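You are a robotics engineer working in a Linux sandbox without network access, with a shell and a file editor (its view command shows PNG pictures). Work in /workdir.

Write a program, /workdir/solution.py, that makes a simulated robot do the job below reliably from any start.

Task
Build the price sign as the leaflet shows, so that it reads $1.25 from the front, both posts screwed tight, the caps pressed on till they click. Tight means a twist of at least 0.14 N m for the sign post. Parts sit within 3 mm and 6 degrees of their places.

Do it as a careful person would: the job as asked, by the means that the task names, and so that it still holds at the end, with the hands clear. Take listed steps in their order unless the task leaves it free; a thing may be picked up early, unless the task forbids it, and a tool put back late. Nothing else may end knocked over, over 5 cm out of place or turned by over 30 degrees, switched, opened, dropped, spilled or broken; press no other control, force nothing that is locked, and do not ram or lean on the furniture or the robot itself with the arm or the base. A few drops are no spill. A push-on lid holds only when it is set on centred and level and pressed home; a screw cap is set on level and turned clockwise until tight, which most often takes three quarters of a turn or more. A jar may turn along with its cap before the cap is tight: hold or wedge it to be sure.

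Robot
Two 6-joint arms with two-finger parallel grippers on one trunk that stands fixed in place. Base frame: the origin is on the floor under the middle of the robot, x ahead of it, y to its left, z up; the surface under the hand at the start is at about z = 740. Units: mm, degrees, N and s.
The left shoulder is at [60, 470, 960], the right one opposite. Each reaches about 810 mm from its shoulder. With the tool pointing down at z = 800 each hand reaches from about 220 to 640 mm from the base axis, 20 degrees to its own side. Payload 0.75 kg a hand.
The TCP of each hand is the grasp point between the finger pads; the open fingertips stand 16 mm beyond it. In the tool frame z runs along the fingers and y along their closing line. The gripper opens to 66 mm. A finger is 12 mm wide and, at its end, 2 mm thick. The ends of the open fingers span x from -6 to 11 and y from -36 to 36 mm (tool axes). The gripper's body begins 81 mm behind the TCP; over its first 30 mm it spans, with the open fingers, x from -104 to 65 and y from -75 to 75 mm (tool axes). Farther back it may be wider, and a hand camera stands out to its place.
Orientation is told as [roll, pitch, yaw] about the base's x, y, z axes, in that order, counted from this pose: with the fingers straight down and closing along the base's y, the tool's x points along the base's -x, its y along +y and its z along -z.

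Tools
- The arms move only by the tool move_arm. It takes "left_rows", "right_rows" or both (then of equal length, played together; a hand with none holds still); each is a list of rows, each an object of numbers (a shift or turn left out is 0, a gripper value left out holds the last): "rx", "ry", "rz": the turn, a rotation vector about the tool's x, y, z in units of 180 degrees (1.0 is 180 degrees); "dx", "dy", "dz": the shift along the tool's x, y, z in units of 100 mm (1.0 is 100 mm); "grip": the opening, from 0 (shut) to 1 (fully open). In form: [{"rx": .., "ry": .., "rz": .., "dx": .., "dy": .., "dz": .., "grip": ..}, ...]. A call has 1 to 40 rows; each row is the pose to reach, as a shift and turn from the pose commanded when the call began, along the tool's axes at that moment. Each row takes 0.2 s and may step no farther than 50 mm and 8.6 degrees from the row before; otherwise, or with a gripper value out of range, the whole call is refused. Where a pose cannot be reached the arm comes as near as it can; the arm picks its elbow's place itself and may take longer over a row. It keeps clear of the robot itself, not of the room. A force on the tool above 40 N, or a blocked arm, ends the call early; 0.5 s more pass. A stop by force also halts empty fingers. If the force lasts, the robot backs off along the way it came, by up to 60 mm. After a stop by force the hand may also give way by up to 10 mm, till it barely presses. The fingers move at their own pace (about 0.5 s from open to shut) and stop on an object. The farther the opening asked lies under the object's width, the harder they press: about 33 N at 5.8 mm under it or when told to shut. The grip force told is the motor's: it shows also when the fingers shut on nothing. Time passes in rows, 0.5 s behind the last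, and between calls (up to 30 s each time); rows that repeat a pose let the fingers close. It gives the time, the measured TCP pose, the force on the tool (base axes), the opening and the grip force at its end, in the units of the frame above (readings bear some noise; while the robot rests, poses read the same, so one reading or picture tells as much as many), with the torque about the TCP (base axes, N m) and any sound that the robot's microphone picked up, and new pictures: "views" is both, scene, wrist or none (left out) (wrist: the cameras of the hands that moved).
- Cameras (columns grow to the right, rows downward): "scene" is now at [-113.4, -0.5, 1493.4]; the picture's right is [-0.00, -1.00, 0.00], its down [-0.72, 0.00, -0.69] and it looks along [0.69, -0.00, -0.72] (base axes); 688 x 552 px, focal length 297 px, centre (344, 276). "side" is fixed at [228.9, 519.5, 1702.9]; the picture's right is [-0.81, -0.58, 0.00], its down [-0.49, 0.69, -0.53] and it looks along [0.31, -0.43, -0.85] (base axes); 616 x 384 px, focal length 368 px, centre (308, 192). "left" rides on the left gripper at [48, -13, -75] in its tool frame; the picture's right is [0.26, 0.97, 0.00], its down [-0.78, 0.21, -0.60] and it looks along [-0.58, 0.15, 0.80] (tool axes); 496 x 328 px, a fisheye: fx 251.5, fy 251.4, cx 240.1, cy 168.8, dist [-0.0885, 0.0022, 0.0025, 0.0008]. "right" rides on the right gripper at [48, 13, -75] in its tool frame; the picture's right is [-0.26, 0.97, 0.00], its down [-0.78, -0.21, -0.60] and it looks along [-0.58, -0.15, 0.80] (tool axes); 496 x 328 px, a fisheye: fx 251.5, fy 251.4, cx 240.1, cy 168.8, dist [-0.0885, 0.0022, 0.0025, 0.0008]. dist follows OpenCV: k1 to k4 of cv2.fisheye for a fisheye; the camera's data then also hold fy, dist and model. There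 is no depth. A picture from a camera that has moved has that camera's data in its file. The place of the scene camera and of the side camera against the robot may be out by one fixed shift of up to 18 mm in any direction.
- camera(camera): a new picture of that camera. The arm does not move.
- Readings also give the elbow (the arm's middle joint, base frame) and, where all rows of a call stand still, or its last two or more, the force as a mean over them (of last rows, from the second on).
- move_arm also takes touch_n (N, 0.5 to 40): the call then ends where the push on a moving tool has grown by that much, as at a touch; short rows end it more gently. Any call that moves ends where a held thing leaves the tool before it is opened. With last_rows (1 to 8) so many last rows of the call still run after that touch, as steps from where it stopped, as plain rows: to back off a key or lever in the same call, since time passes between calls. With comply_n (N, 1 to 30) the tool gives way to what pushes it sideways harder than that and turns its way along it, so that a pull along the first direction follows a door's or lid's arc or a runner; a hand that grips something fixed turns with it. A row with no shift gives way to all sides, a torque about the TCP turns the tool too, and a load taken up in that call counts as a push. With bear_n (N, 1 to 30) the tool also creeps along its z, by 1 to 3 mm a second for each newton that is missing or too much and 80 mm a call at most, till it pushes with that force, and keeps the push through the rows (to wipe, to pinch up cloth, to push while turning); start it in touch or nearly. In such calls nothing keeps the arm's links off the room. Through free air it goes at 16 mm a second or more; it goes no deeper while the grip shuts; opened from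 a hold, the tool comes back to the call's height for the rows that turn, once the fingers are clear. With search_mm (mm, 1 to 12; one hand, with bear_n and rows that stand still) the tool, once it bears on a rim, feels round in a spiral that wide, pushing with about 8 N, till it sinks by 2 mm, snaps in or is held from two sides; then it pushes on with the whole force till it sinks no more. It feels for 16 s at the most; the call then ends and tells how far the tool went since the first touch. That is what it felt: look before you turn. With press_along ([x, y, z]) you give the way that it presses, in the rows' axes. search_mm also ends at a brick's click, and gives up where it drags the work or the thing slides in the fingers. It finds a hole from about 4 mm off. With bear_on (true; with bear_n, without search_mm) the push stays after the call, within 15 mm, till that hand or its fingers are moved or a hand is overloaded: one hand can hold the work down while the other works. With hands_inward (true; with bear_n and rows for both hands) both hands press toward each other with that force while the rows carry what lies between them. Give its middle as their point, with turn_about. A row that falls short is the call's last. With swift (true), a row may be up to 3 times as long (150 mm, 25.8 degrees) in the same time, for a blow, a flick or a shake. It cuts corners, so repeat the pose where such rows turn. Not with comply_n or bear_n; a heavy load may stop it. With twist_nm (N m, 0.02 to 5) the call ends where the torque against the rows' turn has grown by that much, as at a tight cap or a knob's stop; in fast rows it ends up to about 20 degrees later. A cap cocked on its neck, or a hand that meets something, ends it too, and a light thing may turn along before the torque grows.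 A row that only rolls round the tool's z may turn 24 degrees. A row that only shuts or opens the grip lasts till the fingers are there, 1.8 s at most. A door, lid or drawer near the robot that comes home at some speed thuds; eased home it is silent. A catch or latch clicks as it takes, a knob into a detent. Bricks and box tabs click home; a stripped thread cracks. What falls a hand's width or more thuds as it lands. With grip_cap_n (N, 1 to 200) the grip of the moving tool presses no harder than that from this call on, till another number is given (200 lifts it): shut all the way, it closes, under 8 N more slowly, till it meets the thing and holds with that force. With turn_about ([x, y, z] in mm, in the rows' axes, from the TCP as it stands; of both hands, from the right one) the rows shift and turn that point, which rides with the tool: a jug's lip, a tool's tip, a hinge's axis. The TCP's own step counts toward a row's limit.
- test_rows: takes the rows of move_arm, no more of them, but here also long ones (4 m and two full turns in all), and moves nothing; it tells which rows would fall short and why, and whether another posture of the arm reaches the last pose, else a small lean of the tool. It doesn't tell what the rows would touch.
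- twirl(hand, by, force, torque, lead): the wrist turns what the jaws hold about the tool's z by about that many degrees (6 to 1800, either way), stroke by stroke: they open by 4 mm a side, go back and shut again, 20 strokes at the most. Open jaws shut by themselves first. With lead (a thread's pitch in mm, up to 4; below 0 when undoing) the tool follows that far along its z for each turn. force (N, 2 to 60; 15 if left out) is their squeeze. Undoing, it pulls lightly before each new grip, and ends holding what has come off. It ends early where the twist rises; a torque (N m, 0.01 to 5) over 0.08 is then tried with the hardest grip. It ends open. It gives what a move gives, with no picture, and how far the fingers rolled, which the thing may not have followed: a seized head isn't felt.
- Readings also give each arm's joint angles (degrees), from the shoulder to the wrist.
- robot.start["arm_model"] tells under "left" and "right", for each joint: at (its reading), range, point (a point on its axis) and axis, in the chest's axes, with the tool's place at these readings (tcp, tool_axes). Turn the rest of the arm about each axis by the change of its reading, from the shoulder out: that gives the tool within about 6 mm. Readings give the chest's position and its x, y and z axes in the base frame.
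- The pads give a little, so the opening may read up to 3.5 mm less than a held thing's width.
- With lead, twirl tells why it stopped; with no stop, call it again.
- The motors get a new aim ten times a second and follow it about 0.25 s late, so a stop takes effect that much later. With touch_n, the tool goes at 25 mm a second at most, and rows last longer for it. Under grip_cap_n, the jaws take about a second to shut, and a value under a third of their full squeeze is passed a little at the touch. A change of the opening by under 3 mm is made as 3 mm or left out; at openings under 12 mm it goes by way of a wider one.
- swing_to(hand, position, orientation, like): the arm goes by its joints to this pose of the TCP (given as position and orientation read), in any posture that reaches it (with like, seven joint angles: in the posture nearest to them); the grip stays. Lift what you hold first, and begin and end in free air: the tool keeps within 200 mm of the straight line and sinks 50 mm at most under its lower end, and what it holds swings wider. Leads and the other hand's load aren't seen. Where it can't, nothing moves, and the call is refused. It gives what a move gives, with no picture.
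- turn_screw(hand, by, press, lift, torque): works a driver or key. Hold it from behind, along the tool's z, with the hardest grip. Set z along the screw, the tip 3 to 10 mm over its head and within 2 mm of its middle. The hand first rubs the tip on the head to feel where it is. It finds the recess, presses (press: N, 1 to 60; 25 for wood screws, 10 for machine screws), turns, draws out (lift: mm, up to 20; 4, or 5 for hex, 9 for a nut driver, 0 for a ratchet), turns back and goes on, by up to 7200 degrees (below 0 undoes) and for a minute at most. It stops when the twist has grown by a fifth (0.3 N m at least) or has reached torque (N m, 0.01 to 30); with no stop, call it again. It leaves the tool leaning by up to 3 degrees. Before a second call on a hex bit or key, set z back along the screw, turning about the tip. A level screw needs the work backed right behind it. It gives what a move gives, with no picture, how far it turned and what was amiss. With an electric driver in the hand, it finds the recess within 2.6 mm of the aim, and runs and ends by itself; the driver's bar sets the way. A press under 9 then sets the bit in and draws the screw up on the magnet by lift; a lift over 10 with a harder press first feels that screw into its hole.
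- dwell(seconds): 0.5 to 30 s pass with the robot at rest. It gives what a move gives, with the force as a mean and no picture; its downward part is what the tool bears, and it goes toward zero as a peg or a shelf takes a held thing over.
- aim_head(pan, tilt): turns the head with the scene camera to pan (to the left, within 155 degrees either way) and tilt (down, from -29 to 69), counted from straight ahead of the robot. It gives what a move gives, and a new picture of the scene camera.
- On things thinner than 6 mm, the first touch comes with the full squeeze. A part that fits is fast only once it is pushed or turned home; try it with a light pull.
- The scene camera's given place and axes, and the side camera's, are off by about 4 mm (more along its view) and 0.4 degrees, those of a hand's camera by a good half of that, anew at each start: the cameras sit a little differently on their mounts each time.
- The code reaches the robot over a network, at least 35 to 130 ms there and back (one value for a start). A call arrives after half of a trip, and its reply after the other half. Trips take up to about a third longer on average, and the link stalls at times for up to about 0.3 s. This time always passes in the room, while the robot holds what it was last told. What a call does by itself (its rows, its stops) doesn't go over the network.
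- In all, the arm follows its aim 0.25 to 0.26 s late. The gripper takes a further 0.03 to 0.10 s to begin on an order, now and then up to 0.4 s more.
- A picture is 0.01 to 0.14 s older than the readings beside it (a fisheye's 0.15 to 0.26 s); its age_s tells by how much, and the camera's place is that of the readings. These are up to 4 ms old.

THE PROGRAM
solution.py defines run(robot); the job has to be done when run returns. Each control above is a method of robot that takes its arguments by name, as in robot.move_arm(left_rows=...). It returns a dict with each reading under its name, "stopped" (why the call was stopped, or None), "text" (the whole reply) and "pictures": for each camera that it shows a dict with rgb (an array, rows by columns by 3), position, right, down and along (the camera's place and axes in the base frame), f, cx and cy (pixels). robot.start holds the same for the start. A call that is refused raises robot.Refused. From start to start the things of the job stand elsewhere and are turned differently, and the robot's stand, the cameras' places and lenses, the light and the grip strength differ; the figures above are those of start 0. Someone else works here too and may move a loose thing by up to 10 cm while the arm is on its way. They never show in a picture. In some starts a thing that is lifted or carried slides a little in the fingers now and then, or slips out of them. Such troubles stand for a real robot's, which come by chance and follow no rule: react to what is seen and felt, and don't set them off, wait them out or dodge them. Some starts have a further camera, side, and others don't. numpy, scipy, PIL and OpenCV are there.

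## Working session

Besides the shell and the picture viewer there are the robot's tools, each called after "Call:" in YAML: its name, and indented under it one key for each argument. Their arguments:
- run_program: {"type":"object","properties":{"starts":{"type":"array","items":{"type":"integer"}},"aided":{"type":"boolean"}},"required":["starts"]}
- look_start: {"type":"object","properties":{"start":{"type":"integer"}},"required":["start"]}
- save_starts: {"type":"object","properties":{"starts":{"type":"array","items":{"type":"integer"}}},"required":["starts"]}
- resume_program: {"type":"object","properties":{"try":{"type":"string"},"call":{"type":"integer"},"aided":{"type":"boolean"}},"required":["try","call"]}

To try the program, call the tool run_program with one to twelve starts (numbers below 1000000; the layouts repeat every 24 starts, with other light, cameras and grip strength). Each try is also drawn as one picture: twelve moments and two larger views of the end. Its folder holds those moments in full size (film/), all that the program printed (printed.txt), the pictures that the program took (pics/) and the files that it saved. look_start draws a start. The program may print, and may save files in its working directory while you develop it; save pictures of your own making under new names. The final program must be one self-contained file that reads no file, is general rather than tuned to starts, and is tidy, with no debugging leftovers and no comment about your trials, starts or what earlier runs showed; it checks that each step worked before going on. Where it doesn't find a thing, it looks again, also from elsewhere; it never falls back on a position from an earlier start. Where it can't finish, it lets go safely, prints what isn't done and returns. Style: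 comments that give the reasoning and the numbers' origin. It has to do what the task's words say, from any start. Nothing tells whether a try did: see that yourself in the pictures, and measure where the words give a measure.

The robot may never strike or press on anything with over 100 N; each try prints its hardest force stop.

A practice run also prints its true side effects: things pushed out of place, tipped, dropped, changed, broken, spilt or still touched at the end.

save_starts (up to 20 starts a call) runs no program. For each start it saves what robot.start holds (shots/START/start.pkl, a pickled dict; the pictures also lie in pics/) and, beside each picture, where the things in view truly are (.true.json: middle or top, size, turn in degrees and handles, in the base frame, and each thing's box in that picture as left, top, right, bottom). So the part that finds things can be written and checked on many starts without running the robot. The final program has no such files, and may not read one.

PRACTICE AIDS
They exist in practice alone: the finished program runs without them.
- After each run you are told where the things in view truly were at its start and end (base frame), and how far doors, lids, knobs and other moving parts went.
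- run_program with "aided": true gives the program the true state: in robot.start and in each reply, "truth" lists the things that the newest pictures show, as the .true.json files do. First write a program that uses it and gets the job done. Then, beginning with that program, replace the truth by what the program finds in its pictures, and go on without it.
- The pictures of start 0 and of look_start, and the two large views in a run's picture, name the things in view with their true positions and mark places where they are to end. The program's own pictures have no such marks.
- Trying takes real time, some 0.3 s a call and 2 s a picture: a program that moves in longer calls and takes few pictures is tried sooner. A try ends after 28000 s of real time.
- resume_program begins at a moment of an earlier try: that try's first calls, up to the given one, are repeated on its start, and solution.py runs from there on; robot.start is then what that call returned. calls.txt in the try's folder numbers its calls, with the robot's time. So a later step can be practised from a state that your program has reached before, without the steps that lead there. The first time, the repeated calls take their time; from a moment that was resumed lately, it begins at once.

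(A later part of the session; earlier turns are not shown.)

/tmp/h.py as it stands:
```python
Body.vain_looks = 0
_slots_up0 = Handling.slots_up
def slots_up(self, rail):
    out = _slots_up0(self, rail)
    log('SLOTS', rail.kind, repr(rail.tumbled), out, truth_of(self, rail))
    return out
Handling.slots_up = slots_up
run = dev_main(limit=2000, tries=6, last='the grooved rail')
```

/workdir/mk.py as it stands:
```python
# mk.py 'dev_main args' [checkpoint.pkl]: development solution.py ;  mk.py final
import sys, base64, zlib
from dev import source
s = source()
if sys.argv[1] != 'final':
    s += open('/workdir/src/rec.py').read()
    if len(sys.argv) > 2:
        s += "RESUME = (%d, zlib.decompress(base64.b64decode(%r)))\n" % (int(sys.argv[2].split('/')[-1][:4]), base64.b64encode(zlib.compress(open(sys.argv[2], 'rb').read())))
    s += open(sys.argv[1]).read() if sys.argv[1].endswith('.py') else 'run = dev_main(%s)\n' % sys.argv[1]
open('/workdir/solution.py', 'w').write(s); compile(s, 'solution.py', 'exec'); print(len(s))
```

```bash
cd /workdir && cat src/j_handling.py
```

```text
# ---------------------------------------------------------------------------
# Handling: choosing a grip that serves at both ends of a move, taking, and setting down.
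# ---------------------------------------------------------------------------

COMPASS = range(0, 360, 30)


class Grip:
    """The tool's pose in a part's frame: point lies between the pads, depth mm from the TCP toward the tips."""

    def __init__(self, point, yaw, pitch, depth, width, gape, cost, lean=0.0):
        self.point, self.yaw, self.pitch, self.width, self.cost = np.array(point, float), yaw, pitch, width, cost
        self.opening = width + gape
        self.place = pose(point, tool_axes(yaw, pitch)) @ pose((-PAD_MIDDLE, 0, -depth))
        # Leaning is for the approach alone; the shutting fingers set the part square again.
        self.approach = pose(point, tool_axes(yaw, pitch) @ rot_x(lean)) @ pose((-PAD_MIDDLE, 0, -depth))


# To tip a rail over, the fingers hold its upper half and lean it on an edge by 54 degrees: that is 5 past its balance
# and leaves the gripper's bar 11 mm over the table. TIPPED counts from the place on which it then falls.
TIPPING_GRIPS = [Grip((x, 0, 16), yaw, 0, 12, 21, 20, 9 + abs(x) / 30) for x in (0, -20, 20) for yaw in (0, 180)]
TIPPED = pose((0, 11, 0), rot_x(54)) @ pose((0, 11, 0))


def rail_grips():
    """Near its ends the hand may also lean about the rail, which reaches some 40 mm farther. One that has fallen
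    close beside the base is taken by its top, the hand leaning away from the sign."""
    beside = [Grip((x, 0, 21), yaw, 0, 9, 21, 12, 12 + abs(x) / 30, lean)
              for x in (0, -20, 20) for yaw in (0, 180) for lean in (-13, 13, -19, 19)]
    return [Grip((x, 0, 11 + abs(lean) / 2.7), yaw, pitch, depth, 21, 20 - abs(lean) / 3,
                 abs(x) / 30 + abs(pitch) / 25 + (pitch < 0) + depth / 3 + abs(lean) / 4, lean)
            for x in (0, -20, 20, -50, 50, -80, 80) for yaw in (0, 180)
            for pitch in (0, 15, 30, 45, 58, -15, -30, -45) for depth in (9, 12)
            for lean in ((0, -7, 7, -13, 13) if abs(x) == 80 and depth == 9 else (0,))] + TIPPING_GRIPS + beside


def tile_grips(width):
    """By the edges from the front: only a tool that points forward reaches the rack's back row."""
    return [Grip((0, 0, 66), 90, pitch, 10.5, width, 11, abs(pitch - 44) / 6) for pitch in range(26, 57, 6)]


def card_grips(height, xs, pitches):
    """By the faces. The stand is at the end of the arm's reach, but a leaning hand pries at the card in its slot."""
    return [Grip((x, 0, height), yaw, pitch, 8, 4, 18, abs(x) / 30 + abs(pitch) / 30 + abs(lean), lean)
            for x in xs for yaw in (0, 180) for pitch in pitches for lean in (0, -2, 2, -3.5, 3.5, -5, 5, -7, 7)]


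GRIPS = {
    # Upright, the post's axis is the wrist's, so that a roll of the wrist screws it in.
    "post": [Grip((2, 0, 93) @ rot_z(-yaw) * (-1, -1, 1), yaw, 0, 0, 12.6, 26, 0) for yaw in COMPASS]
    + [Grip((0, 0, 78), yaw, pitch, 4, 12.6, 26, 1 + abs(pitch) / 30 + (pitch < 0))
       for yaw in COMPASS for pitch in (25, 45, 60, 75, -45, -60, -75)]
    # A fallen one is taken near its centre of weight, 43 mm from its foot, with the fingertips short of the table.
    + [Grip((0, 0, z), 90 - 90 * way, way * pitch, depth, 12.6, 18, depth / 2 + (pitch > 90))
       for z, depth in ((60, 10.5), (85, 12.5)) for way in (1, -1) for pitch in (50, 58, 66, 74, 82, 95, 110, 125, 140)],
    "cap": [Grip((0, 0, 7), yaw, pitch, depth, 20, 20, pitch / 15 + depth / 3)
            for yaw in COMPASS for pitch in (0, 15, 30, 45) for depth in (12, 14)],
    "tile rail": rail_grips(),
    "grooved rail": rail_grips(),
    "tile": tile_grips(36),
    "point tile": tile_grips(20),
    "header card": card_grips(71, (0, -25, 25), range(-45, 46, 15)),
    "foot card": card_grips(43, (0,), (0,)),
}


class Errand:
    """Where a part is to go: poses that are equally good, the height of the straight way down to them,
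    the hands that may bring it, and the grips that suit."""

    def __init__(self, places, rise, hands=HANDS, suits=lambda grip: True, play=8.0):
        self.places, self.rise, self.hands, self.suits, self.play = places, rise, hands, suits, play


def spun(kind, place):
    """The poses in which a part looks the same."""
    turns = COMPASS if kind in ROUND else (0, 180) if kind.endswith("rail") else (0,)
    return [place @ pose(R=rot_z(angle)) for angle in turns]


def stands(part):
    """Whether it can stand on the table by itself, as tiles and cards cannot."""
    return not part.kind.endswith(("tile", "card"))


def askew(part):
    """Twice not made out in the fingers, it has slid or swung far in them, and may hang by an end."""
    return part.vain_looks > 1


def stand_off(shape, grip):
    """How far back along its fingers the tool must be to have them 20 mm clear of the part."""
    points = carry(inverse(grip.place), shape.skin)
    return FINGERTIP + 20 - min(points[np.abs(points[:, 0]) < 25, 2].min(), 0)


def state_of(place):
    return np.array([*place[:2, 3], yaw_of(place)])


def footprint(body):
    """Points of a thing's outline on the table."""
    return carry(body.pose, body.shape.skin)[:, :2]


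class Handling(Finding):
    def ease(self, arm, tools, obstacles, opening, part):
        """How comfortable these tool poses are (larger is better), or None if one is not possible.
        A part that cannot be set down in a better place may use up the margins, at a price."""
        least_reserve, least_room = (0, 1.0) if stands(part) else (-5, -1.5)
        postures = []
        for T in tools:
            postures.append(arm.aim(T, 1))
            if reserve(postures[-1]) < least_reserve or np.abs(postures[-1] - postures[0]).max() > 70:
                return None
        room, spare = 16.0, min(20, *map(reserve, postures))
        for q, T in zip(postures, tools):
            solids = arm.solids(q, opening, T)
            if above_table(solids[:2]) < 1.2 or above_table(solids[2:]) < 10:
                return None
            # The fingers' place is known best, so they may come closest.
            room = min(room, clearance(solids[2:], obstacles, room + 4) - 4, clearance(solids[:2], obstacles, room))
            if room < least_room:
                return None
        return room / 5 + spare / 6 + 3 * min(room - 1, 0) + min(spare, 0) - 3 * (room < 1 or spare < 0)

    def ease_of_taking(self, arm, part, place, grip):
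        tool = place @ grip.approach
        tools = [tool, tool @ pose((0, 0, -stand_off(part.shape, grip))), shifted(tool, 25 * UP)]
        return self.ease(arm, tools, self.obstacles(arm, [part], other_arm=False), grip.opening, part)

    def easiest_place(self, arm, part, grip, errand):
        obstacles, best = self.obstacles(arm, [part], other_arm=False), (None, None)
        for place in errand.places:
            tool = place @ grip.place
            tools = [tool, shifted(tool, errand.rise * UP), tool @ pose((0, 0, -stand_off(part.shape, grip) + 15))]
            ease = self.ease(arm, tools, obstacles, grip.width + errand.play, part)
            if ease is not None:
                # Of equally easy poses the one that leaves the wrist near the middle of its range.
                ease -= abs(arm.aim(tool, 1)[5]) / 200 if part.kind in ROUND else 0
                best = max(best, (ease, place), key=lambda pair: -99 if pair[0] is None else pair[0])
        return best

    def takings(self, part, place, errand, most):
        """The best few (score, arm, grip) with which the part can be taken from a place."""
        found = []
        for grip in sorted(filter(errand.suits, GRIPS[part.kind]), key=lambda grip: grip.cost):
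            if len(found) >= most and grip.cost > 6.6 - sorted(score for score, _, _ in found)[-most]:
                break  # no ease can make up for this cost
            for hand in errand.hands:
                ease = self.ease_of_taking(self.arms[hand], part, place, grip)
                if ease is not None:
                    roll = self.arms[hand].aim(place @ grip.approach, 1)[5]
                    found.append((ease - grip.cost - abs(roll) / 150, self.arms[hand], grip))
        return sorted(found, key=lambda item: -item[0])

    def choose(self, part, errand, takings, tries=4):
        """The (arm, grip, place) that is best over both ends, or None."""
        found = []
        for score, arm, grip in takings:
            ease, place = self.easiest_place(arm, part, grip, errand)
            if ease is not None:
                found.append((score + ease, arm, grip, place))
                if len(found) >= tries:
                    break
        return max(found, key=lambda item: item[0])[1:] if found else None

    def spots(self, part, rest, keep_clear):
        """Free places on the table for a part that rests so; those first from which it is easily brought to the base."""
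        toward = np.array((380, 400) if part.kind in ROUND else (300, -20))
        others = [footprint(body) for body in self.bodies if body is not part and body.parent is None]
        taken = cKDTree(np.vstack(others + [keep_clear]))
        # A post is laid across the left arm's reach, where the hand can lean far along it.
        yaws = range(-90, 90, 15) if part.kind not in ROUND else (0,) if upright(rest) else (75, 255)
        grid = itertools.product(range(240, 580, 20), range(-360, 620, 20), yaws)
        outline, berth = carry(rest, part.shape.skin[::3]), 55 if part.kind in ROUND else 28
        for x, y, yaw in sorted(grid, key=lambda spot: length(spot[:2] - toward)):
            points = carry(standing(x, y, yaw), outline)[:, :2]
            if points[:, 0].min() > 215 and points[:, 1].min() > -400 and taken.query(points)[0].min() > berth:
                yield standing(x, y, yaw) @ rest

    def parking(self, part, takings, spots, then):
        """The (arm, grip, place) for the first of the spots that suits the errand that follows, else for any."""
        fallback = None
        for spot in itertools.islice(spots, 150):
            step = self.choose(part, Errand(spun(part.kind, spot), 30, play=20), takings, 2)
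            if step and (then is None or self.choose(part, then, self.takings(part, spot, then, 2), 1)):
                return step
            fallback = fallback or step
        return fallback

    def relocate(self, part, keep_clear, then=None):
        """Stands a part on a free spot. A fallen post that cannot be stood up from where it lies is laid elsewhere."""
        takings = self.ways_to_take(part, Errand([], 0), 12)[:30]
        step = self.parking(part, takings, self.spots(part, pose(), keep_clear), then)
        if step is None and not upright(part.pose):
            step = self.parking(part, takings, self.spots(part, FALLEN, keep_clear), None)
        if step is None:
            raise Stuck("the %s cannot be moved from where it is" % part.kind)
        arm, grip, place = step
        if arm.held is not part:
            self.take(arm, part, grip)
        self.set_down(arm, grip, place)

    def ways_to_take(self, part, errand, most):
        if part.missing:
            raise Stuck("the %s is not found" % part.kind)
        if isinstance(part.parent, Arm):
            arm = part.parent
            return [(0.0, arm, arm.hold)] if arm.hand in errand.hands and errand.suits(arm.hold) else []
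        return self.takings(part, part.pose, errand, most)

    def plan(self, part, errand):
        return self.choose(part, errand, self.ways_to_take(part, errand, 4))

    def fetch(self, part, errand, keep_clear):
        """Takes a part in a grip that suits the errand, if need be after setting it down within reach."""
        for _ in range(4):
            step = self.plan(part, errand)
            if step:
                self.take(step[0], part, step[1])
                return step
            if not stands(part):
                break
            self.relocate(part, keep_clear, errand)
        raise Stuck("no grip on the %s suits" % part.kind)

    def steer(self, arm, goal, shift, angle, tries=2):
        """Small moves until the tool is within so many mm and degrees of a pose. Tells whether it was so at once."""
        for done in range(tries):
            miss = gap(arm.pose, goal)
            if length(miss[:3]) < shift and length(miss[3:]) < angle:
                return done == 0
            self.slide(arm, goal, 40)
        return False

    def confirm(self, part, *arms):
        if self.look(*arms).get(part, 0.0) < SEEN:
            # The next look is to search more widely.
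            self.belief.loosen(part, self.slack(part))
            part.checked = False
            raise Stuck("the %s is not where it was" % part.kind)

    def approach(self, arm, goal, distances, opening=None):
        """Travels to the first of these distances from which goal(distance) can be reached, and gives it."""
        for distance in distances:
            if reserve(arm.aim(goal(distance))) > -3:
                break
        self.travel(arm, goal(distance), opening, distance)
        return distance

    def close_in(self, arm, part, grip):
        """Brings the open fingers round a part, looking twice on the way."""
        away = stand_off(part.shape, grip)

        def goal(back=0.0):
            return part.pose @ grip.approach @ pose((0, 0, -back))

        self.approach(arm, goal, (away + 15, away, away - 10), FULL_OPENING)
        self.confirm(part, arm)
        self.slide(arm, goal(away - 12), 70, grip.opening)
        self.confirm(part, arm)
        self.steer(arm, goal(away - 12), 2.0, 2.0)
        if self.slide(arm, goal(), 50):
            raise Stuck("the fingers ran into something at the %s" % part.kind)
        self.steer(arm, goal(), 1.2, 1.2)

    def clasp(self, arm, grip, what):
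        self.grip(arm, 0)
        if not grip.width - 3.5 < arm.opening < grip.width + 2:
            shut = arm.opening
            self.grip(arm, grip.opening)
            raise Stuck("the fingers shut to %.1f mm on the %s" % (shut, what))

    def take(self, arm, part, grip):
        if arm.held is not part:
            self.close_in(arm, part, grip)
            self.clasp(arm, grip, part.kind)
            self.belief.attach(part, arm)
            arm.held, arm.hold, part.vain_looks = part, grip, 0
            self.square_up(arm, grip)
            self.lift(arm)
        self.check_hold(arm)

    def lift(self, arm):
        """Lifts the held part straight up, till it is clear of what it stood in or hung on."""
        part, obstacles = arm.held, self.obstacles(arm, other_arm=False)
        clear = (h for h in range(25, 140, 10) if clearance([(part.shape, shifted(part.pose, h * UP))], obstacles, 4) >= 4)
        height = next(clear, 25)
        for share in (1.0, 0.75, 0.55):
            path = self.line(arm, shifted(arm.pose, share * height * UP))
            if path:
                return self.follow(arm, path, 50, free=False)

    def square_up(self, arm, grip):
        """The pads have centred the part and turned its faces to theirs."""
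        part = arm.held
        seat = part.place @ grip.place
        ideal = pose((seat[0, 3], 0, seat[2, 3]), rot_y(turn_of(seat[:3, :3])[1])) @ inverse(grip.place)
        self.belief.put(part, arm, ideal, np.zeros(6))
        self.belief.loosen(part, spread_about(grip.place, sigmas((1.2, 0.4, 1.2), (0.7, 2.0, 0.7)) * flushness(part)))

    def holds(self, arm):
        """Fingers that are not shut still have the part, if only by an end or a corner."""
        return arm.held is not None and arm.opening > 0.8

    def check_hold(self, arm, *eyes, jolted=True):
        if not self.holds(arm):
            raise Stuck("the %s has slipped out" % arm.held.kind)
        if arm.held.shape is not SHAPES["fallen post"]:  # a level post in the fingers shows too little of its outline
            self.belief.loosen(arm.held, self.slack(arm.held) / (9 if jolted else 60))
            arm.held.vain_looks += 1
            self.confirm(arm.held, arm, *eyes)
            arm.held.vain_looks = 0

    def tool_for(self, arm, place):
        """The tool's pose that brings the held part to a place."""
        return place @ inverse(arm.held.place)

    def let_go(self, arm, opening):
        part, arm.held = arm.held, None
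        self.grip(arm, opening)
        self.belief.attach(part, None, sigmas(1.0, 1.0))

    def back_off(self, arm, by):
        """Draws the hand back along its fingers, or more steeply if that would bring it near a standing post."""
        posts = [(POST_BERTH[False], post.pose) for post in self.all("post")
                 if post.parent is None and length((post.pose - arm.pose)[:2, 3]) > 25]
        needed = clearance(arm.solids(), posts, 6) - 1
        for share, steepness in itertools.product((1.0, 0.7, 0.4), (0, 1, 9)):
            path = self.line(arm, shifted(arm.pose, by * share * unit(steepness * UP - arm.pose[:3, 2])))
            if path and all(clearance(arm.solids(q), posts, 6) >= needed for q in path):
                return self.follow(arm, path, 80)

    def lower(self, arm, place):
        """Carries the held part over a place on the table and lowers it till it bears there, which sets it square."""
        self.travel(arm, self.tool_for(arm, shifted(place, (80 if askew(arm.held) else 25) * UP)))
        if not askew(arm.held):
            self.check_hold(arm)
            self.slide(arm, self.tool_for(arm, shifted(place, 5 * UP)), 50)
        self.slide(arm, self.tool_for(arm, shifted(place, -1.5 * UP)), 25, free=False)

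    def set_down(self, arm, grip, place):
        part = arm.held
        self.lower(arm, place)
        self.let_go(arm, grip.opening)
        self.lay(part, resting(part.pose), 3.5, 1.5)
        self.back_off(arm, stand_off(part.shape, grip))
        self.confirm(part, arm)

    def slots_up(self, rail):
        """On top, a rail's slots are darker than plain by 0.3 and more; its other faces are even to within 0.15.
        Drawn without slots it also fits some 14 mm farther along its length, so the best of three places counts."""
        tried = []
        for _ in range(4):
            if self.peer(rail.pose[:3, 3], tried).get(rail, 0.0) < SEEN:
                continue
            (view, camera), start, fits = self.views[0], rail.place, []
            hiders = self.hiders(camera, rail)
            for x in (-14, 14, 0):
                rail.place = start @ pose((x, 0, 0))
                match = self.belief.match(view, camera, rail, hiders, np.diag(sigmas((3, 0, 0), 0) ** 2))
                if match and match.share > SEEN:
                    contrast = slot_contrast(view, camera, rail.kind, rail.place @ nudge(match.moved), hiders)
                    fits += [] if contrast is None else [(contrast > 0.22, match.share, rail.place, match)]
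            if fits:
                up, _, rail.place, match = max(fits, key=lambda fit: fit[:2])
                self.belief.accept(match, camera, rail)
                return up
        raise Stuck("the top of the %s does not show" % rail.kind)

    def turn_up(self, rail, keep_clear):
        """A rail that has fallen may lie on any face. It is tipped over, always the same way, till it is upright."""
        for _ in range(5):
            if not rail.tumbled or rail.parent is None and self.slots_up(rail):
                rail.tumbled = ""
                return
            spots = itertools.islice(self.spots(rail, pose(), keep_clear), 0, 1500, 7)
            errand = Errand([place @ TIPPED for spot in spots for place in spun(rail.kind, spot)], 30,
                            suits=lambda grip: grip in TIPPING_GRIPS, play=6)
            arm, grip, place = self.fetch(rail, errand, keep_clear)
            self.lower(arm, shifted(place, -2 * UP))
            self.let_go(arm, grip.width + errand.play)
            self.lay(rail, resting(rail.pose @ inverse(TIPPED)), 8.0, 4.0)
            self.back_off(arm, 60)
            rail.lost = True
            self.peer(rail.pose[:3, 3], [])
            self.find(10)
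        raise Stuck("the %s does not come upright" % rail.kind)
```

```bash
cd /workdir && python mk.py /tmp/h.py ck249/0645_x.pkl && cat src/n_job.py
```

```text
525529
# ---------------------------------------------------------------------------
# The job: the steps in the leaflet's order, each tried again after a mishap.
# ---------------------------------------------------------------------------

KIT = ("rack", "stand", "base", "tile rail", "grooved rail", "cap", "cap", "post", "post")
TRIES = 6


class Job(Building):
    @property
    def mishaps(self):
        """Besides a failed step or a refused call, a fit to a poor picture may break down in its arithmetic."""
        return Stuck, self.robot.Refused, ValueError, cv2.error

    def steps(self):
        yield "finding the parts", self.survey
        yield "bringing the base within reach", lambda: self.place_base(self.base)
        for side, x in (("right", STUD_X), ("left", -STUD_X)):
            yield "screwing on the %s post" % side, functools.partial(self.mount_post, x)
        for side, x in (("right", STUD_X), ("left", -STUD_X)):
            yield "tightening the %s post" % side, functools.partial(self.tighten, x)
        yield "the tile rail", functools.partial(self.hang_rail, "tile rail")
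        yield "bringing the grooved rail within reach", functools.partial(self.gather_rail, "grooved rail")
        for sign, x in zip(PRICE, SLOT_X):
            yield "the tile '%s'" % sign, functools.partial(self.slot_tile, sign, x)
        yield "the grooved rail", functools.partial(self.hang_rail, "grooved rail")
        for side, x in (("right", STUD_X), ("left", -STUD_X)):
            yield "the %s cap" % side, functools.partial(self.press_cap, x)
        yield "the header card", self.slot_header
        yield "setting the header upright", self.right_header
        yield "the foot card", self.slot_foot_card
        yield "a last look at the header", self.right_header

    def survey(self):
        if self.base is None:
            for arm in self.arms.values():
                self.swing(arm, REST[arm.hand])
                self.calibrate_camera(arm)
            self.call("aim_head", pan=0, tilt=48)
            for kind in KIT:
                self.expect(kind)
            self.base = self.all("base")[0]
        self.find(24)
        lost = sorted({body.kind for body in self.bodies if body.lost})
        if lost:
            raise Stuck("not found: " + ", ".join(lost))
        self.tiles, self.surveyed = self.read_tiles(self.all("rack")[0]), True

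    def get_clear(self):
        """After a mishap: notes what has slipped out, takes both hands away from what they were at,
        and sets down what has to be taken anew."""
        for arm in self.arms.values():
            if arm.held is not None and not self.holds(arm):
                part, arm.held = arm.held, None
                self.belief.attach(part, None)
                part.lost = True
            if arm.held is not None:
                self.lift(arm)
                if askew(arm.held) and stands(arm.held):
                    self.relocate(arm.held, footprint(self.base))
            elif self.room(arm, arm.q, self.obstacles(arm, other_arm=False), 15) < 15:
                self.back_off(arm, 60)

    def attempt(self, name, step):
        """Does a step, after a mishap again from a new look at everything. Tells whether it is done."""
        for tries in range(TRIES):
            try:
                if tries:
                    self.get_clear()
                    self.look(*self.arms.values())
                if self.base is not None:
                    self.views = self.views if tries else []
                    self.find(14 if tries else 5)
                step()
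                return True
            except self.mishaps as trouble:
                print("%s: %s" % (name, trouble))
        return False

    def finish(self):
        """Sets what is still held down on a free spot of the table and takes the hands clear."""
        for arm, _ in itertools.product(self.arms.values(), range(3)):
            try:
                self.get_clear()
                if arm.held is not None:
                    self.relocate(arm.held, footprint(self.base))
                self.withdraw(arm)
            except self.mishaps as trouble:
                print("clearing the %s hand: %s" % (arm.hand, trouble))

    def work(self):
        steps = list(self.steps())
        try:
            while steps and self.attempt(*steps[0]):
                steps.pop(0)
        finally:
            self.finish()
            print("Not done: " + ", ".join(name for name, _ in steps) if steps else "The sign is built and reads " + PRICE)


def run(robot):
    Job(robot).work()
```

Call:
resume_program:
  try: "runs/038_start249"
  call: 645
  aided: true

```text
start 249: the program ran to its end; ended at 1287 s after 159 calls; force stops 0; side effects: none; picture: runs/039_start249/film.png
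truly, at the start (base frame, mm): sign base middle [355.0, 28.0, 755.0], turned -82.0 degrees; tile rail middle [507.0, 61.0, 750.0], turned 101.0 degrees; five tile middle [588.0, -162.0, 780.0], turned -90.0 degrees; dollar tile middle [588.0, -266.0, 780.0], turned -90.0 degrees; point tile middle [588.0, -318.0, 780.0], turned -90.0 degrees; two tile middle [653.0, -188.0, 812.0], turned -90.0 degrees; one tile middle [653.0, -292.0, 812.0], turned -90.0 degrees; grooved rail middle [417.0, -326.0, 751.0], turned 7.0 degrees; red header card middle [660.0, 320.0, 786.0], turned -90.0 degrees; white foot card middle [616.0, 320.0, 767.0], turned -90.0 degrees; sign post middle [586.0, 112.0, 813.0], turned 80.0 degrees; sign post middle [487.0, 324.0, 813.0], turned 91.0 degrees; post cap middle [561.0, 298.0, 751.0], turned 54.0 degrees; post cap middle [437.0, 474.0, 751.0], turned -50.0 degrees; divider middle [513.0, -635.0, 773.0], turned 0.0 degrees; divider middle [513.0, -595.0, 773.0], turned 0.0 degrees
truly, at the end (base frame, mm): sign base middle [326.0, 124.0, 755.0], turned -32.0 degrees; tile rail middle [329.0, 131.0, 806.0], turned 148.0 degrees; five tile middle [392.0, 92.0, 838.0], turned -32.0 degrees; dollar tile middle [266.0, 169.0, 838.0], turned -31.0 degrees; point tile middle [329.0, 130.0, 838.0], turned -32.0 degrees; two tile middle [357.0, 114.0, 838.0], turned -32.0 degrees; one tile middle [301.0, 148.0, 838.0], turned -32.0 degrees; grooved rail middle [330.0, 130.0, 880.0], turned -32.0 degrees; red header card middle [660.0, 320.0, 786.0], turned -90.0 degrees; white foot card middle [616.0, 320.0, 767.0], turned -90.0 degrees; sign post middle [425.0, 71.0, 829.0], turned 34.0 degrees; sign post middle [234.0, 189.0, 829.0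], turned -128.0 degrees; post cap middle [561.0, 298.0, 751.0], turned 54.0 degrees; post cap middle [437.0, 474.0, 751.0], turned -50.0 degrees; divider middle [513.0, -515.0, 773.0], turned 0.0 degrees; divider middle [513.0, -555.0, 773.0], turned 0.0 degrees
t=1287.0
```

```bash
cd /workdir && cp bak/final032.py solution.py && ls -d runs/039*
```

```text
runs/039_start249
```

```bash
cd /workdir && cmp solution.py bak/final032.py && echo same; grep -H '^!!\|^FAILED\|SLOTS' runs/039_*/log.txt | cut -c1-220; cat runs/039_start249/printed.txt | tail -20 | cut -c1-200
```

```text
same
runs/039_start249/log.txt:SLOTS grooved rail ' without slots' False est [334.9 -85.2 751.1] true@682 [327.0, -85.0, 751.0] yaw 30.0 tilt 180
runs/039_start249/log.txt:SLOTS grooved rail ' on its side' False est [ 345.1 -100.9  752. ] true@710 [336.0, -100.0, 752.0] yaw 0.0 tilt 90
runs/039_start249/log.txt:SLOTS grooved rail ' without slots' True est [343.  -95.1 751.1] true@742 [335.0, -95.0, 751.0] yaw -1.0 tilt 0
t=1287.0 
```

```bash
cd /workdir && python mk.py final && python dead.py && wc solution.py && cp solution.py /tmp/cand.py && cp bak/final032.py solution.py && sed -n 1,60p /tmp/cand.py && cat src/m_build.py
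```

```text
154917
def run
long lines 0 125
  2970  19889 154917 solution.py
"""Builds the price sign so that it reads $1.25.

The arms are soft and lie millimetres from where they read, while the slots and bores have less than one
millimetre of play. So nothing is done by the readings alone: the parts' edges are fitted to the hand cameras'
pictures, one filter turns these fits into the true places of parts and hands, and each part is steered into its
seat while both cameras watch. The base is first slid to where both arms reach it; then the leaflet's steps
follow in their order, each checked by a look, the grip's width, the twist or the click, and tried again if it failed.
"""
import collections
import functools
import itertools

import cv2
import numpy as np
from scipy.spatial import ConvexHull, cKDTree
from scipy.spatial.transform import Rotation

# ---------------------------------------------------------------------------
# Poses and the arms' kinematics. Lengths are mm, angles degrees, poses 4 x 4.
# ---------------------------------------------------------------------------

HANDS = ("left", "right")
OTHER = {"left": "right", "right": "left"}
TABLE = 740.0
DOWN = np.diag([-1.0, 1.0, -1.0])  # the tool's axes at orientation [0, 0, 0]
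UP = np.array([0.0, 0.0, 1.0])

# Link lengths: robot.start["arm_model"] turned back to zero readings.
SHOULDER = {"left": np.array([60.0, 470.0, 960.0]), "right": np.array([60.0, -470.0, 960.0])}
ROLL_SIGN = {"left": -1.0, "right": 1.0}
UPPER_ARM = np.array([59.6, 0.0, 300.0])
FOREARM = 300.0
WRIST_TO_TCP = 199.8


def rot_x(a):
    c, s = np.cos(np.radians(a)), np.sin(np.radians(a))
    return np.array([[1, 0, 0], [0, c, -s], [0, s, c]])


def rot_y(a):
    c, s = np.cos(np.radians(a)), np.sin(np.radians(a))
    return np.array([[c, 0, s], [0, 1, 0], [-s, 0, c]])


def rot_z(a):
    c, s = np.cos(np.radians(a)), np.sin(np.radians(a))
    return np.array([[c, -s, 0], [s, c, 0], [0, 0, 1]])


def turn(vector):
    return cv2.Rodrigues(np.radians(np.asarray(vector, float)))[0]


def turn_of(R):
    skew = np.array([R[2, 1] - R[1, 2], R[0, 2] - R[2, 0], R[1, 0] - R[0, 1]]) / 2
    sine, cosine = np.linalg.norm(skew), (np.trace(R) - 1) / 2
    if cosine < -0.9:
        return Rotation.from_matrix(R).as_rotvec(degrees=True)
    return np.degrees(skew * (np.arctan2(sine, cosine) / sine if sine > 1e-9 else 1.0))
# ---------------------------------------------------------------------------
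# The leaflet's steps. Each can be called again after a mishap and goes on from what has been done.
# ---------------------------------------------------------------------------

POST_SEAT, POST_LOOSE = 16.2, 5.1  # the foot's height when screwed down, and how much higher it stands before
TILE_SLOT_DEPTH, CARD_SLOT_DEPTH = 14.0, 11.0
ROLL_FROM, ROLL_TO = 160.0, -164.0  # the left wrist's range for a clockwise stroke
THREAD = 1440.0  # degrees from the first turn to the seat
TIGHT = 0.23  # N m; with the joints' friction a loose post reads up to 0.21, a tight one 0.27 and more
CAGE = 8.0  # an opening that leaves a card 2 mm on either side


class Building(Fitting):
    def __init__(self, robot):
        super().__init__(robot)
        self.base, self.tiles = None, {}
        self.chosen, self.turned, self.snapped = {}, collections.Counter(), {}

    def pick(self, kind, x):
        """Which of two equal parts goes to the stud at x: until one has been taken, the nearer that stands ready."""
        if (kind, x) not in self.chosen or self.chosen[kind, x].parent is None:
            self.chosen[kind, x] = min((body for body in self.all(kind) if body.parent is None), key=lambda body: (
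                body.lost, not upright(body.pose), length(gap(self.base.pose, body.pose)[:2])))
        return self.chosen[kind, x]

    def fetch_for(self, part, seat, errand):
        arm, grip, place = self.fetch(part, errand, footprint(self.base))
        seat.spin_like(place)
        return arm, grip

    def roll(self, arm, to, **options):
        """Rolls the wrist alone to a joint angle."""
        by = ROLL_SIGN[arm.hand] * (to - arm.q[5])
        count = int(abs(by) / 22) + 1
        return self.play(arm, [arm.command @ pose(R=rot_z(by * (i + 1) / count)) for i in range(count)], **options)

    def wind_back(self, arm, seat, hold):
        """Spins a post's seat, so that a tool at hold on the post has a whole stroke ahead of it."""
        q = arm.aim(seat.pose(POST_LOOSE) @ hold)
        if q is None:
            raise Stuck("the stud is out of reach")
        seat.place = seat.place @ pose(R=rot_z(-ROLL_SIGN[arm.hand] * (ROLL_FROM - q[5])))

    def post_seat(self, x):
        return Seat(self.base, (x, STUD_Y, POST_SEAT), STUD_TOP - POST_SEAT)

    def mount_post(self, x):
        post, seat, arm, grip = self.pick("post", x), self.post_seat(x), self.left, GRIPS["post"][0]
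        if post.parent is self.base:
            self.wind_back(arm, seat, grip.place)
            post.place = pose(post.place[:3, 3], seat.place[:3, :3])
            self.close_in(arm, post, grip)
        else:
            if arm.held is None and not self.riders(self.base):
                self.place_base(self.base)  # every look tells more about the arm's reach
            errand = Errand(spun("post", seat.pose(POST_LOOSE)), 35, ("left",), lambda grip: grip.pitch == 0)
            arm, grip = self.fetch_for(post, seat, errand)
            self.wind_back(arm, seat, inverse(post.place))
            self.bring(arm, seat)
            self.enter(arm, seat, seat.entry, 5, deeper=seat.entry - POST_LOOSE + 1)
            self.turned[post] = 0
        self.screw_down(arm, post, seat, grip)

    def screw_down(self, arm, post, seat, grip):
        """Strokes of the wrist, until the twist rises where the thread should end, and at once again in a new grip."""
        stops = 0
        for _ in range(16):
            if arm.held is None:
                self.clasp(arm, grip, "post")
                arm.held, arm.hold = post, grip
                self.belief.attach(post, arm)
            # A post that is off the wrist's axis would be levered; it is taken anew instead.
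            if length(post.place[:2, 2]) < np.radians(2.0) and length(carry(post.place, UP * 50)[:2]) < 2.5:
                start, stopped = arm.q[5], self.roll(arm, ROLL_TO, twist_nm=0.1)
                firm = arm.opening > grip.width - 6  # it may have rolled out of the pads
                stroke = (start - arm.q[5]) * (1 if firm else 0.5)
                self.turned[post] += stroke
                stops = (stops if stroke < 90 else 0) + 1 if firm and "torque" in (stopped or "") else 0
            self.relax(arm)
            height = np.clip(seat.miss(post)[2], 0, POST_LOOSE)
            self.let_go(arm, grip.opening)
            self.belief.put(post, self.base, seat.place @ pose(UP * height), sigmas((0.25, 0.25, 1.0), (0.3, 0.3, 0)))
            self.belief.loosen(self.base, on_table(self.base, 0.4, 0.2))
            if stops >= (2 if self.turned[post] > THREAD - 300 else 4) or self.turned[post] > 2 * THREAD:
                break
            self.roll(arm, ROLL_FROM)
            self.confirm(post, arm, self.other(arm))
            self.steer(arm, post.pose @ grip.place, 1.0, 1.0)
        self.back_off(arm, 80)  # if it is not down, the tightening will tell

    def tighten(self, x):
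        """The pads slip on the post's middle at about the twist that is asked; on its foot they bear twice that."""
        post, tried = self.pick("post", x), []
        for _ in range(3):
            arm, grip = self.foot_grip(post, tried)
            tried.append(grip.yaw)
            self.close_in(arm, post, grip)
            hold = inverse(post.pose) @ arm.pose

            def sweep(*angles):
                return [arm.aim(post.pose @ pose(R=rot_z(-angle)) @ hold) for angle in angles]

            self.clasp(arm, grip, "post's foot")
            self.follow(arm, sweep(*range(4, 29, 4)), 50, free=False)
            tight = self.reply[arm.hand + "_torque"][2] > TIGHT and arm.opening > grip.width - 5
            self.relax(arm)
            self.grip(arm, grip.opening)
            self.belief.loosen(self.base, on_table(self.base, 3.0, 1.5))
            self.back_off(arm, 65)
            self.confirm(post, arm)
            if tight and post.place[2, 3] < POST_SEAT + 2:
                self.belief.pin(post, self.post_seat(x).place, sigmas(0.2, (0.1, 0.1, 0)))
                return
        self.mount_post(x)
        raise Stuck("the post does not get tight")

    def foot_grip(self, post, tried):
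        """The joints' friction, which shows in the twist, differs with the posture; so each try takes a new one."""
        options = []
        for arm, yaw, pitch in itertools.product(self.arms.values(), range(0, 360, 15), (45, 52, 59)):
            grip = Grip((0, 0, 24), yaw, pitch, 3, 26, 22, 0)
            tools = [post.pose @ pose(R=rot_z(-angle)) @ grip.place for angle in (0, 15, 30)]
            ease = self.ease(arm, tools, self.obstacles(arm, [post], other_arm=False), grip.opening, post)
            if ease is not None and self.ease_of_taking(arm, post, post.pose, grip) is not None:
                used = sum(abs(wrap(yaw - old)) < 25 for old in tried)
                options.append((ease - abs(arm.aim(tools[1], 1)[3]) / 40 - 2 * used, arm, grip))
        if not options:
            raise Stuck("no hand reaches the post's foot")
        return max(options, key=lambda option: option[0])[1:]

    def rail_task(self, kind):
        rest = POST_FOOT if kind == "tile rail" else POST_SHOULDER
        seat = Seat(self.base, (0, STUD_Y, POST_SEAT + rest), POST_TOP - rest, (-STUD_X, STUD_X))
        return seat, Errand(spun(kind, seat.pose()), seat.entry + 22,  # held near its middle and by its whole height
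                            suits=lambda grip: abs(grip.point[0]) <= 20 and grip.point[2] < 12)

    def gather_rail(self, kind):
        """Brings a far rail within reach while there is still room to move it."""
        rail, errand = self.all(kind)[0], self.rail_task(kind)[1]
        self.turn_up(rail, footprint(self.base))
        for _ in range(2):
            if isinstance(rail.parent, Arm) or self.plan(rail, errand) is None:
                self.relocate(rail, footprint(self.base), errand)

    def placed(self, part, seat):
        """Whether a part that an earlier try has left in its seat is home; if not, it is taken out again."""
        if part.parent is not seat.parent:
            return False
        seat.spin_like(part.pose)
        self.peer(seat.pose()[:3, 3], [])
        home = self.is_home(part, seat)
        if home:
            self.fix_in(part, seat)
        return home

    def hang_rail(self, kind):
        rail, (seat, errand) = self.all(kind)[0], self.rail_task(kind)
        if self.placed(rail, seat):
            return
        self.turn_up(rail, footprint(self.base))
        arm, grip = self.fetch_for(rail, seat, errand)
        # The holding hand's camera sees the end that lies ahead of it; the other hand watches the end behind.
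        self.bring(arm, seat, (STUD_X * np.sign(grip.place[0, 0]), 0, 0))
        self.enter(arm, seat, seat.entry, 5)
        if kind == "tile rail":
            shoulder = POST_SHOULDER - POST_FOOT
            self.slide(arm, self.tool_for(arm, seat.pose(shoulder + HOVER)), 40, free=False)
            self.enter(arm, seat, shoulder, 5)
        self.slide(arm, self.tool_for(arm, seat.pose(-1.5)), 40, free=False)
        self.leave(arm, seat, grip.opening, 45)
        self.settle(rail, seat)

    def slot_in(self, kind, x, depth, ends=(0.0,)):
        """A seat in a rail that faces the front, whichever way round the rail hangs."""
        rail = self.all(kind)[0]
        seat = Seat(rail, (x, 0, RAIL_HEIGHT[kind] - depth), depth, ends)
        seat.place = pose(R=rot_z(180 * round(yaw_of(rail.place) / 180))) @ seat.place
        return seat

    def slot_tile(self, sign, x):
        tile, seat = self.tiles[sign], self.slot_in("tile rail", x, TILE_SLOT_DEPTH)
        if self.placed(tile, seat):
            return
        # The slot is only 1 mm longer than the tile, so a corner goes in first, a little short of the slot's end.
        # The lean also keeps a finger off the tile on the left; in the last slot, more would put the other on the post.
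        lean = pose((-0.3, -0.3, 0), rot_y(2 if x == SLOT_X[-1] else 4))
        arm, grip = self.fetch_for(tile, seat, Errand([seat.pose(seat.entry - 3) @ lean], 26, ("right",), play=0))
        self.bring(arm, seat, lean=lean)
        self.enter(arm, seat, seat.entry, 7, lean)
        self.leave(arm, seat, grip.width + 4, 35)
        self.settle(tile, seat)

    def press_cap(self, x):
        cap, rest = self.pick("cap", x), POST_SHOULDER + RAIL_HEIGHT["grooved rail"]
        seat = Seat(self.pick("post", x), (0, 0, rest), POST_TOP - rest)
        if cap.parent is not seat.parent:
            arm, grip = self.fetch_for(cap, seat, Errand(spun("cap", seat.pose(1)), 32))
            self.bring(arm, seat)
            self.enter(arm, seat, seat.entry, 4)
            clicks = self.clicks
            self.slide(arm, self.tool_for(arm, seat.pose(1.5)), 25, free=False)
            self.press(arm, 36)
            self.snapped[cap] = self.clicks > clicks
            self.leave(arm, seat, grip.opening, 40)
        # The cap may have slid up between the pads; on its top the fingers can press as hard as the arm may.
        for _ in range(2):
            self.snapped[cap] = self.snapped[cap] or self.press_on(cap, 0, 51)
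        # One that is down after these pushes has clicked unheard.
        seat.spin_like(cap.pose)
        if not self.is_home(cap, seat) and not self.snapped[cap]:
            raise Stuck("the cap does not click on")

    def header_seat(self):
        return self.slot_in("grooved rail", 0, CARD_SLOT_DEPTH, (-50, 50))

    def slot_header(self):
        card, seat = self.all("header card")[0], self.header_seat()
        if self.placed(card, seat):
            return
        arm, grip = self.fetch_for(card, seat, Errand([seat.pose(3)], 25))
        self.bring(arm, seat, (50 * np.sign(grip.place[0, 0]), 0, 0))
        self.enter(arm, seat, seat.entry, 6, deeper=seat.entry)
        self.relax(arm)
        hold = inverse(card.place)
        self.let_go(arm, CAGE)
        self.steady(arm, card, seat, hold)
        self.settle(card, seat)

    def steady(self, arm, card, seat, hold, leans=(0,)):
        """The header can lean by 6 degrees, but within 3 of plumb it rights itself. The fingers lead it through
        these leans and keep it at the last till it is at rest."""
        self.rest_in(card, seat)
        self.grip(arm, CAGE)
        for lean in leans:
            self.steer(arm, seat.pose() @ pose(R=rot_x(lean - gap(self.base.pose, seat.pose())[3])) @ hold, 1.0, 1.0)
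        self.call("dwell", seconds=1.0)
        self.grip(arm, 24)
        self.back_off(arm, 40)

    def right_header(self):
        """Leaning by 4 degrees, its middle would be 3 mm out of place. Each look measures the lean afresh."""
        card, seat, tried = self.all("header card")[0], self.header_seat(), []
        for tries in range(4):
            self.fix_in(card, seat)
            self.belief.loosen(card, spread_about(pose(UP * CARD_SLOT_DEPTH / 2), sigmas(0.1, (3.0, 0.1, 0.1))))
            if self.peer(carry(card.pose, (0, 0, 40)), tried).get(card, 0.0) < SEEN:
                self.confirm(card, *self.arms.values())
            lean = gap(self.base.pose, card.pose)[3]
            if abs(lean) < 3.0:
                return self.fix_in(card, seat)
            takings = self.takings(card, card.pose, Errand([], 0), 3)
            if not takings or tries == 3:
                raise Stuck("the header card leans")
            _, arm, grip = takings[0]
            self.close_in(arm, card, grip)
            # The rail may be tilted in its holes too. Led past the play of slots and fingers, the card levers it level.
            self.steady(arm, card, seat, grip.place, (-5 * np.sign(lean), 0))

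    def slot_foot_card(self):
        """Upright over this slot the gripper's bar would meet the header. So the card goes in leaning forward,
        as far as the slot's mouth lets it; then the front finger tips it up, and it drops."""
        card, lean, depth = self.all("foot card")[0], pose(R=rot_x(18.5)), 3.5
        seat = Seat(self.base, (0, FOOT_SLOT_Y, BASE_TOP - CARD_SLOT_DEPTH), CARD_SLOT_DEPTH)
        if self.placed(card, seat):
            return
        arm, _ = self.fetch_for(card, seat, Errand([seat.pose(seat.entry - depth) @ lean], 25))
        self.bring(arm, seat, lean=lean)
        self.enter(arm, seat, seat.entry, depth, lean)
        # Opened to 13 mm and leaning by 26 degrees, the front tip pushes 1 mm past upright and the rear finger is clear.
        tips = carry(inverse(card.place), (PAD_MIDDLE, 0, FINGERTIP))[2]
        tipped = self.tool_for(arm, seat.pose(seat.entry - 2.5) @ pose((0, 4.8, tips), rot_x(26)) @ pose(-tips * UP))
        arm.held = None
        self.rest_in(card, seat)
        self.slide(arm, tipped, 20, 13, free=False)
        self.back_off(arm, 40)
        self.grip(arm, FULL_OPENING)
        self.settle(card, seat)
```

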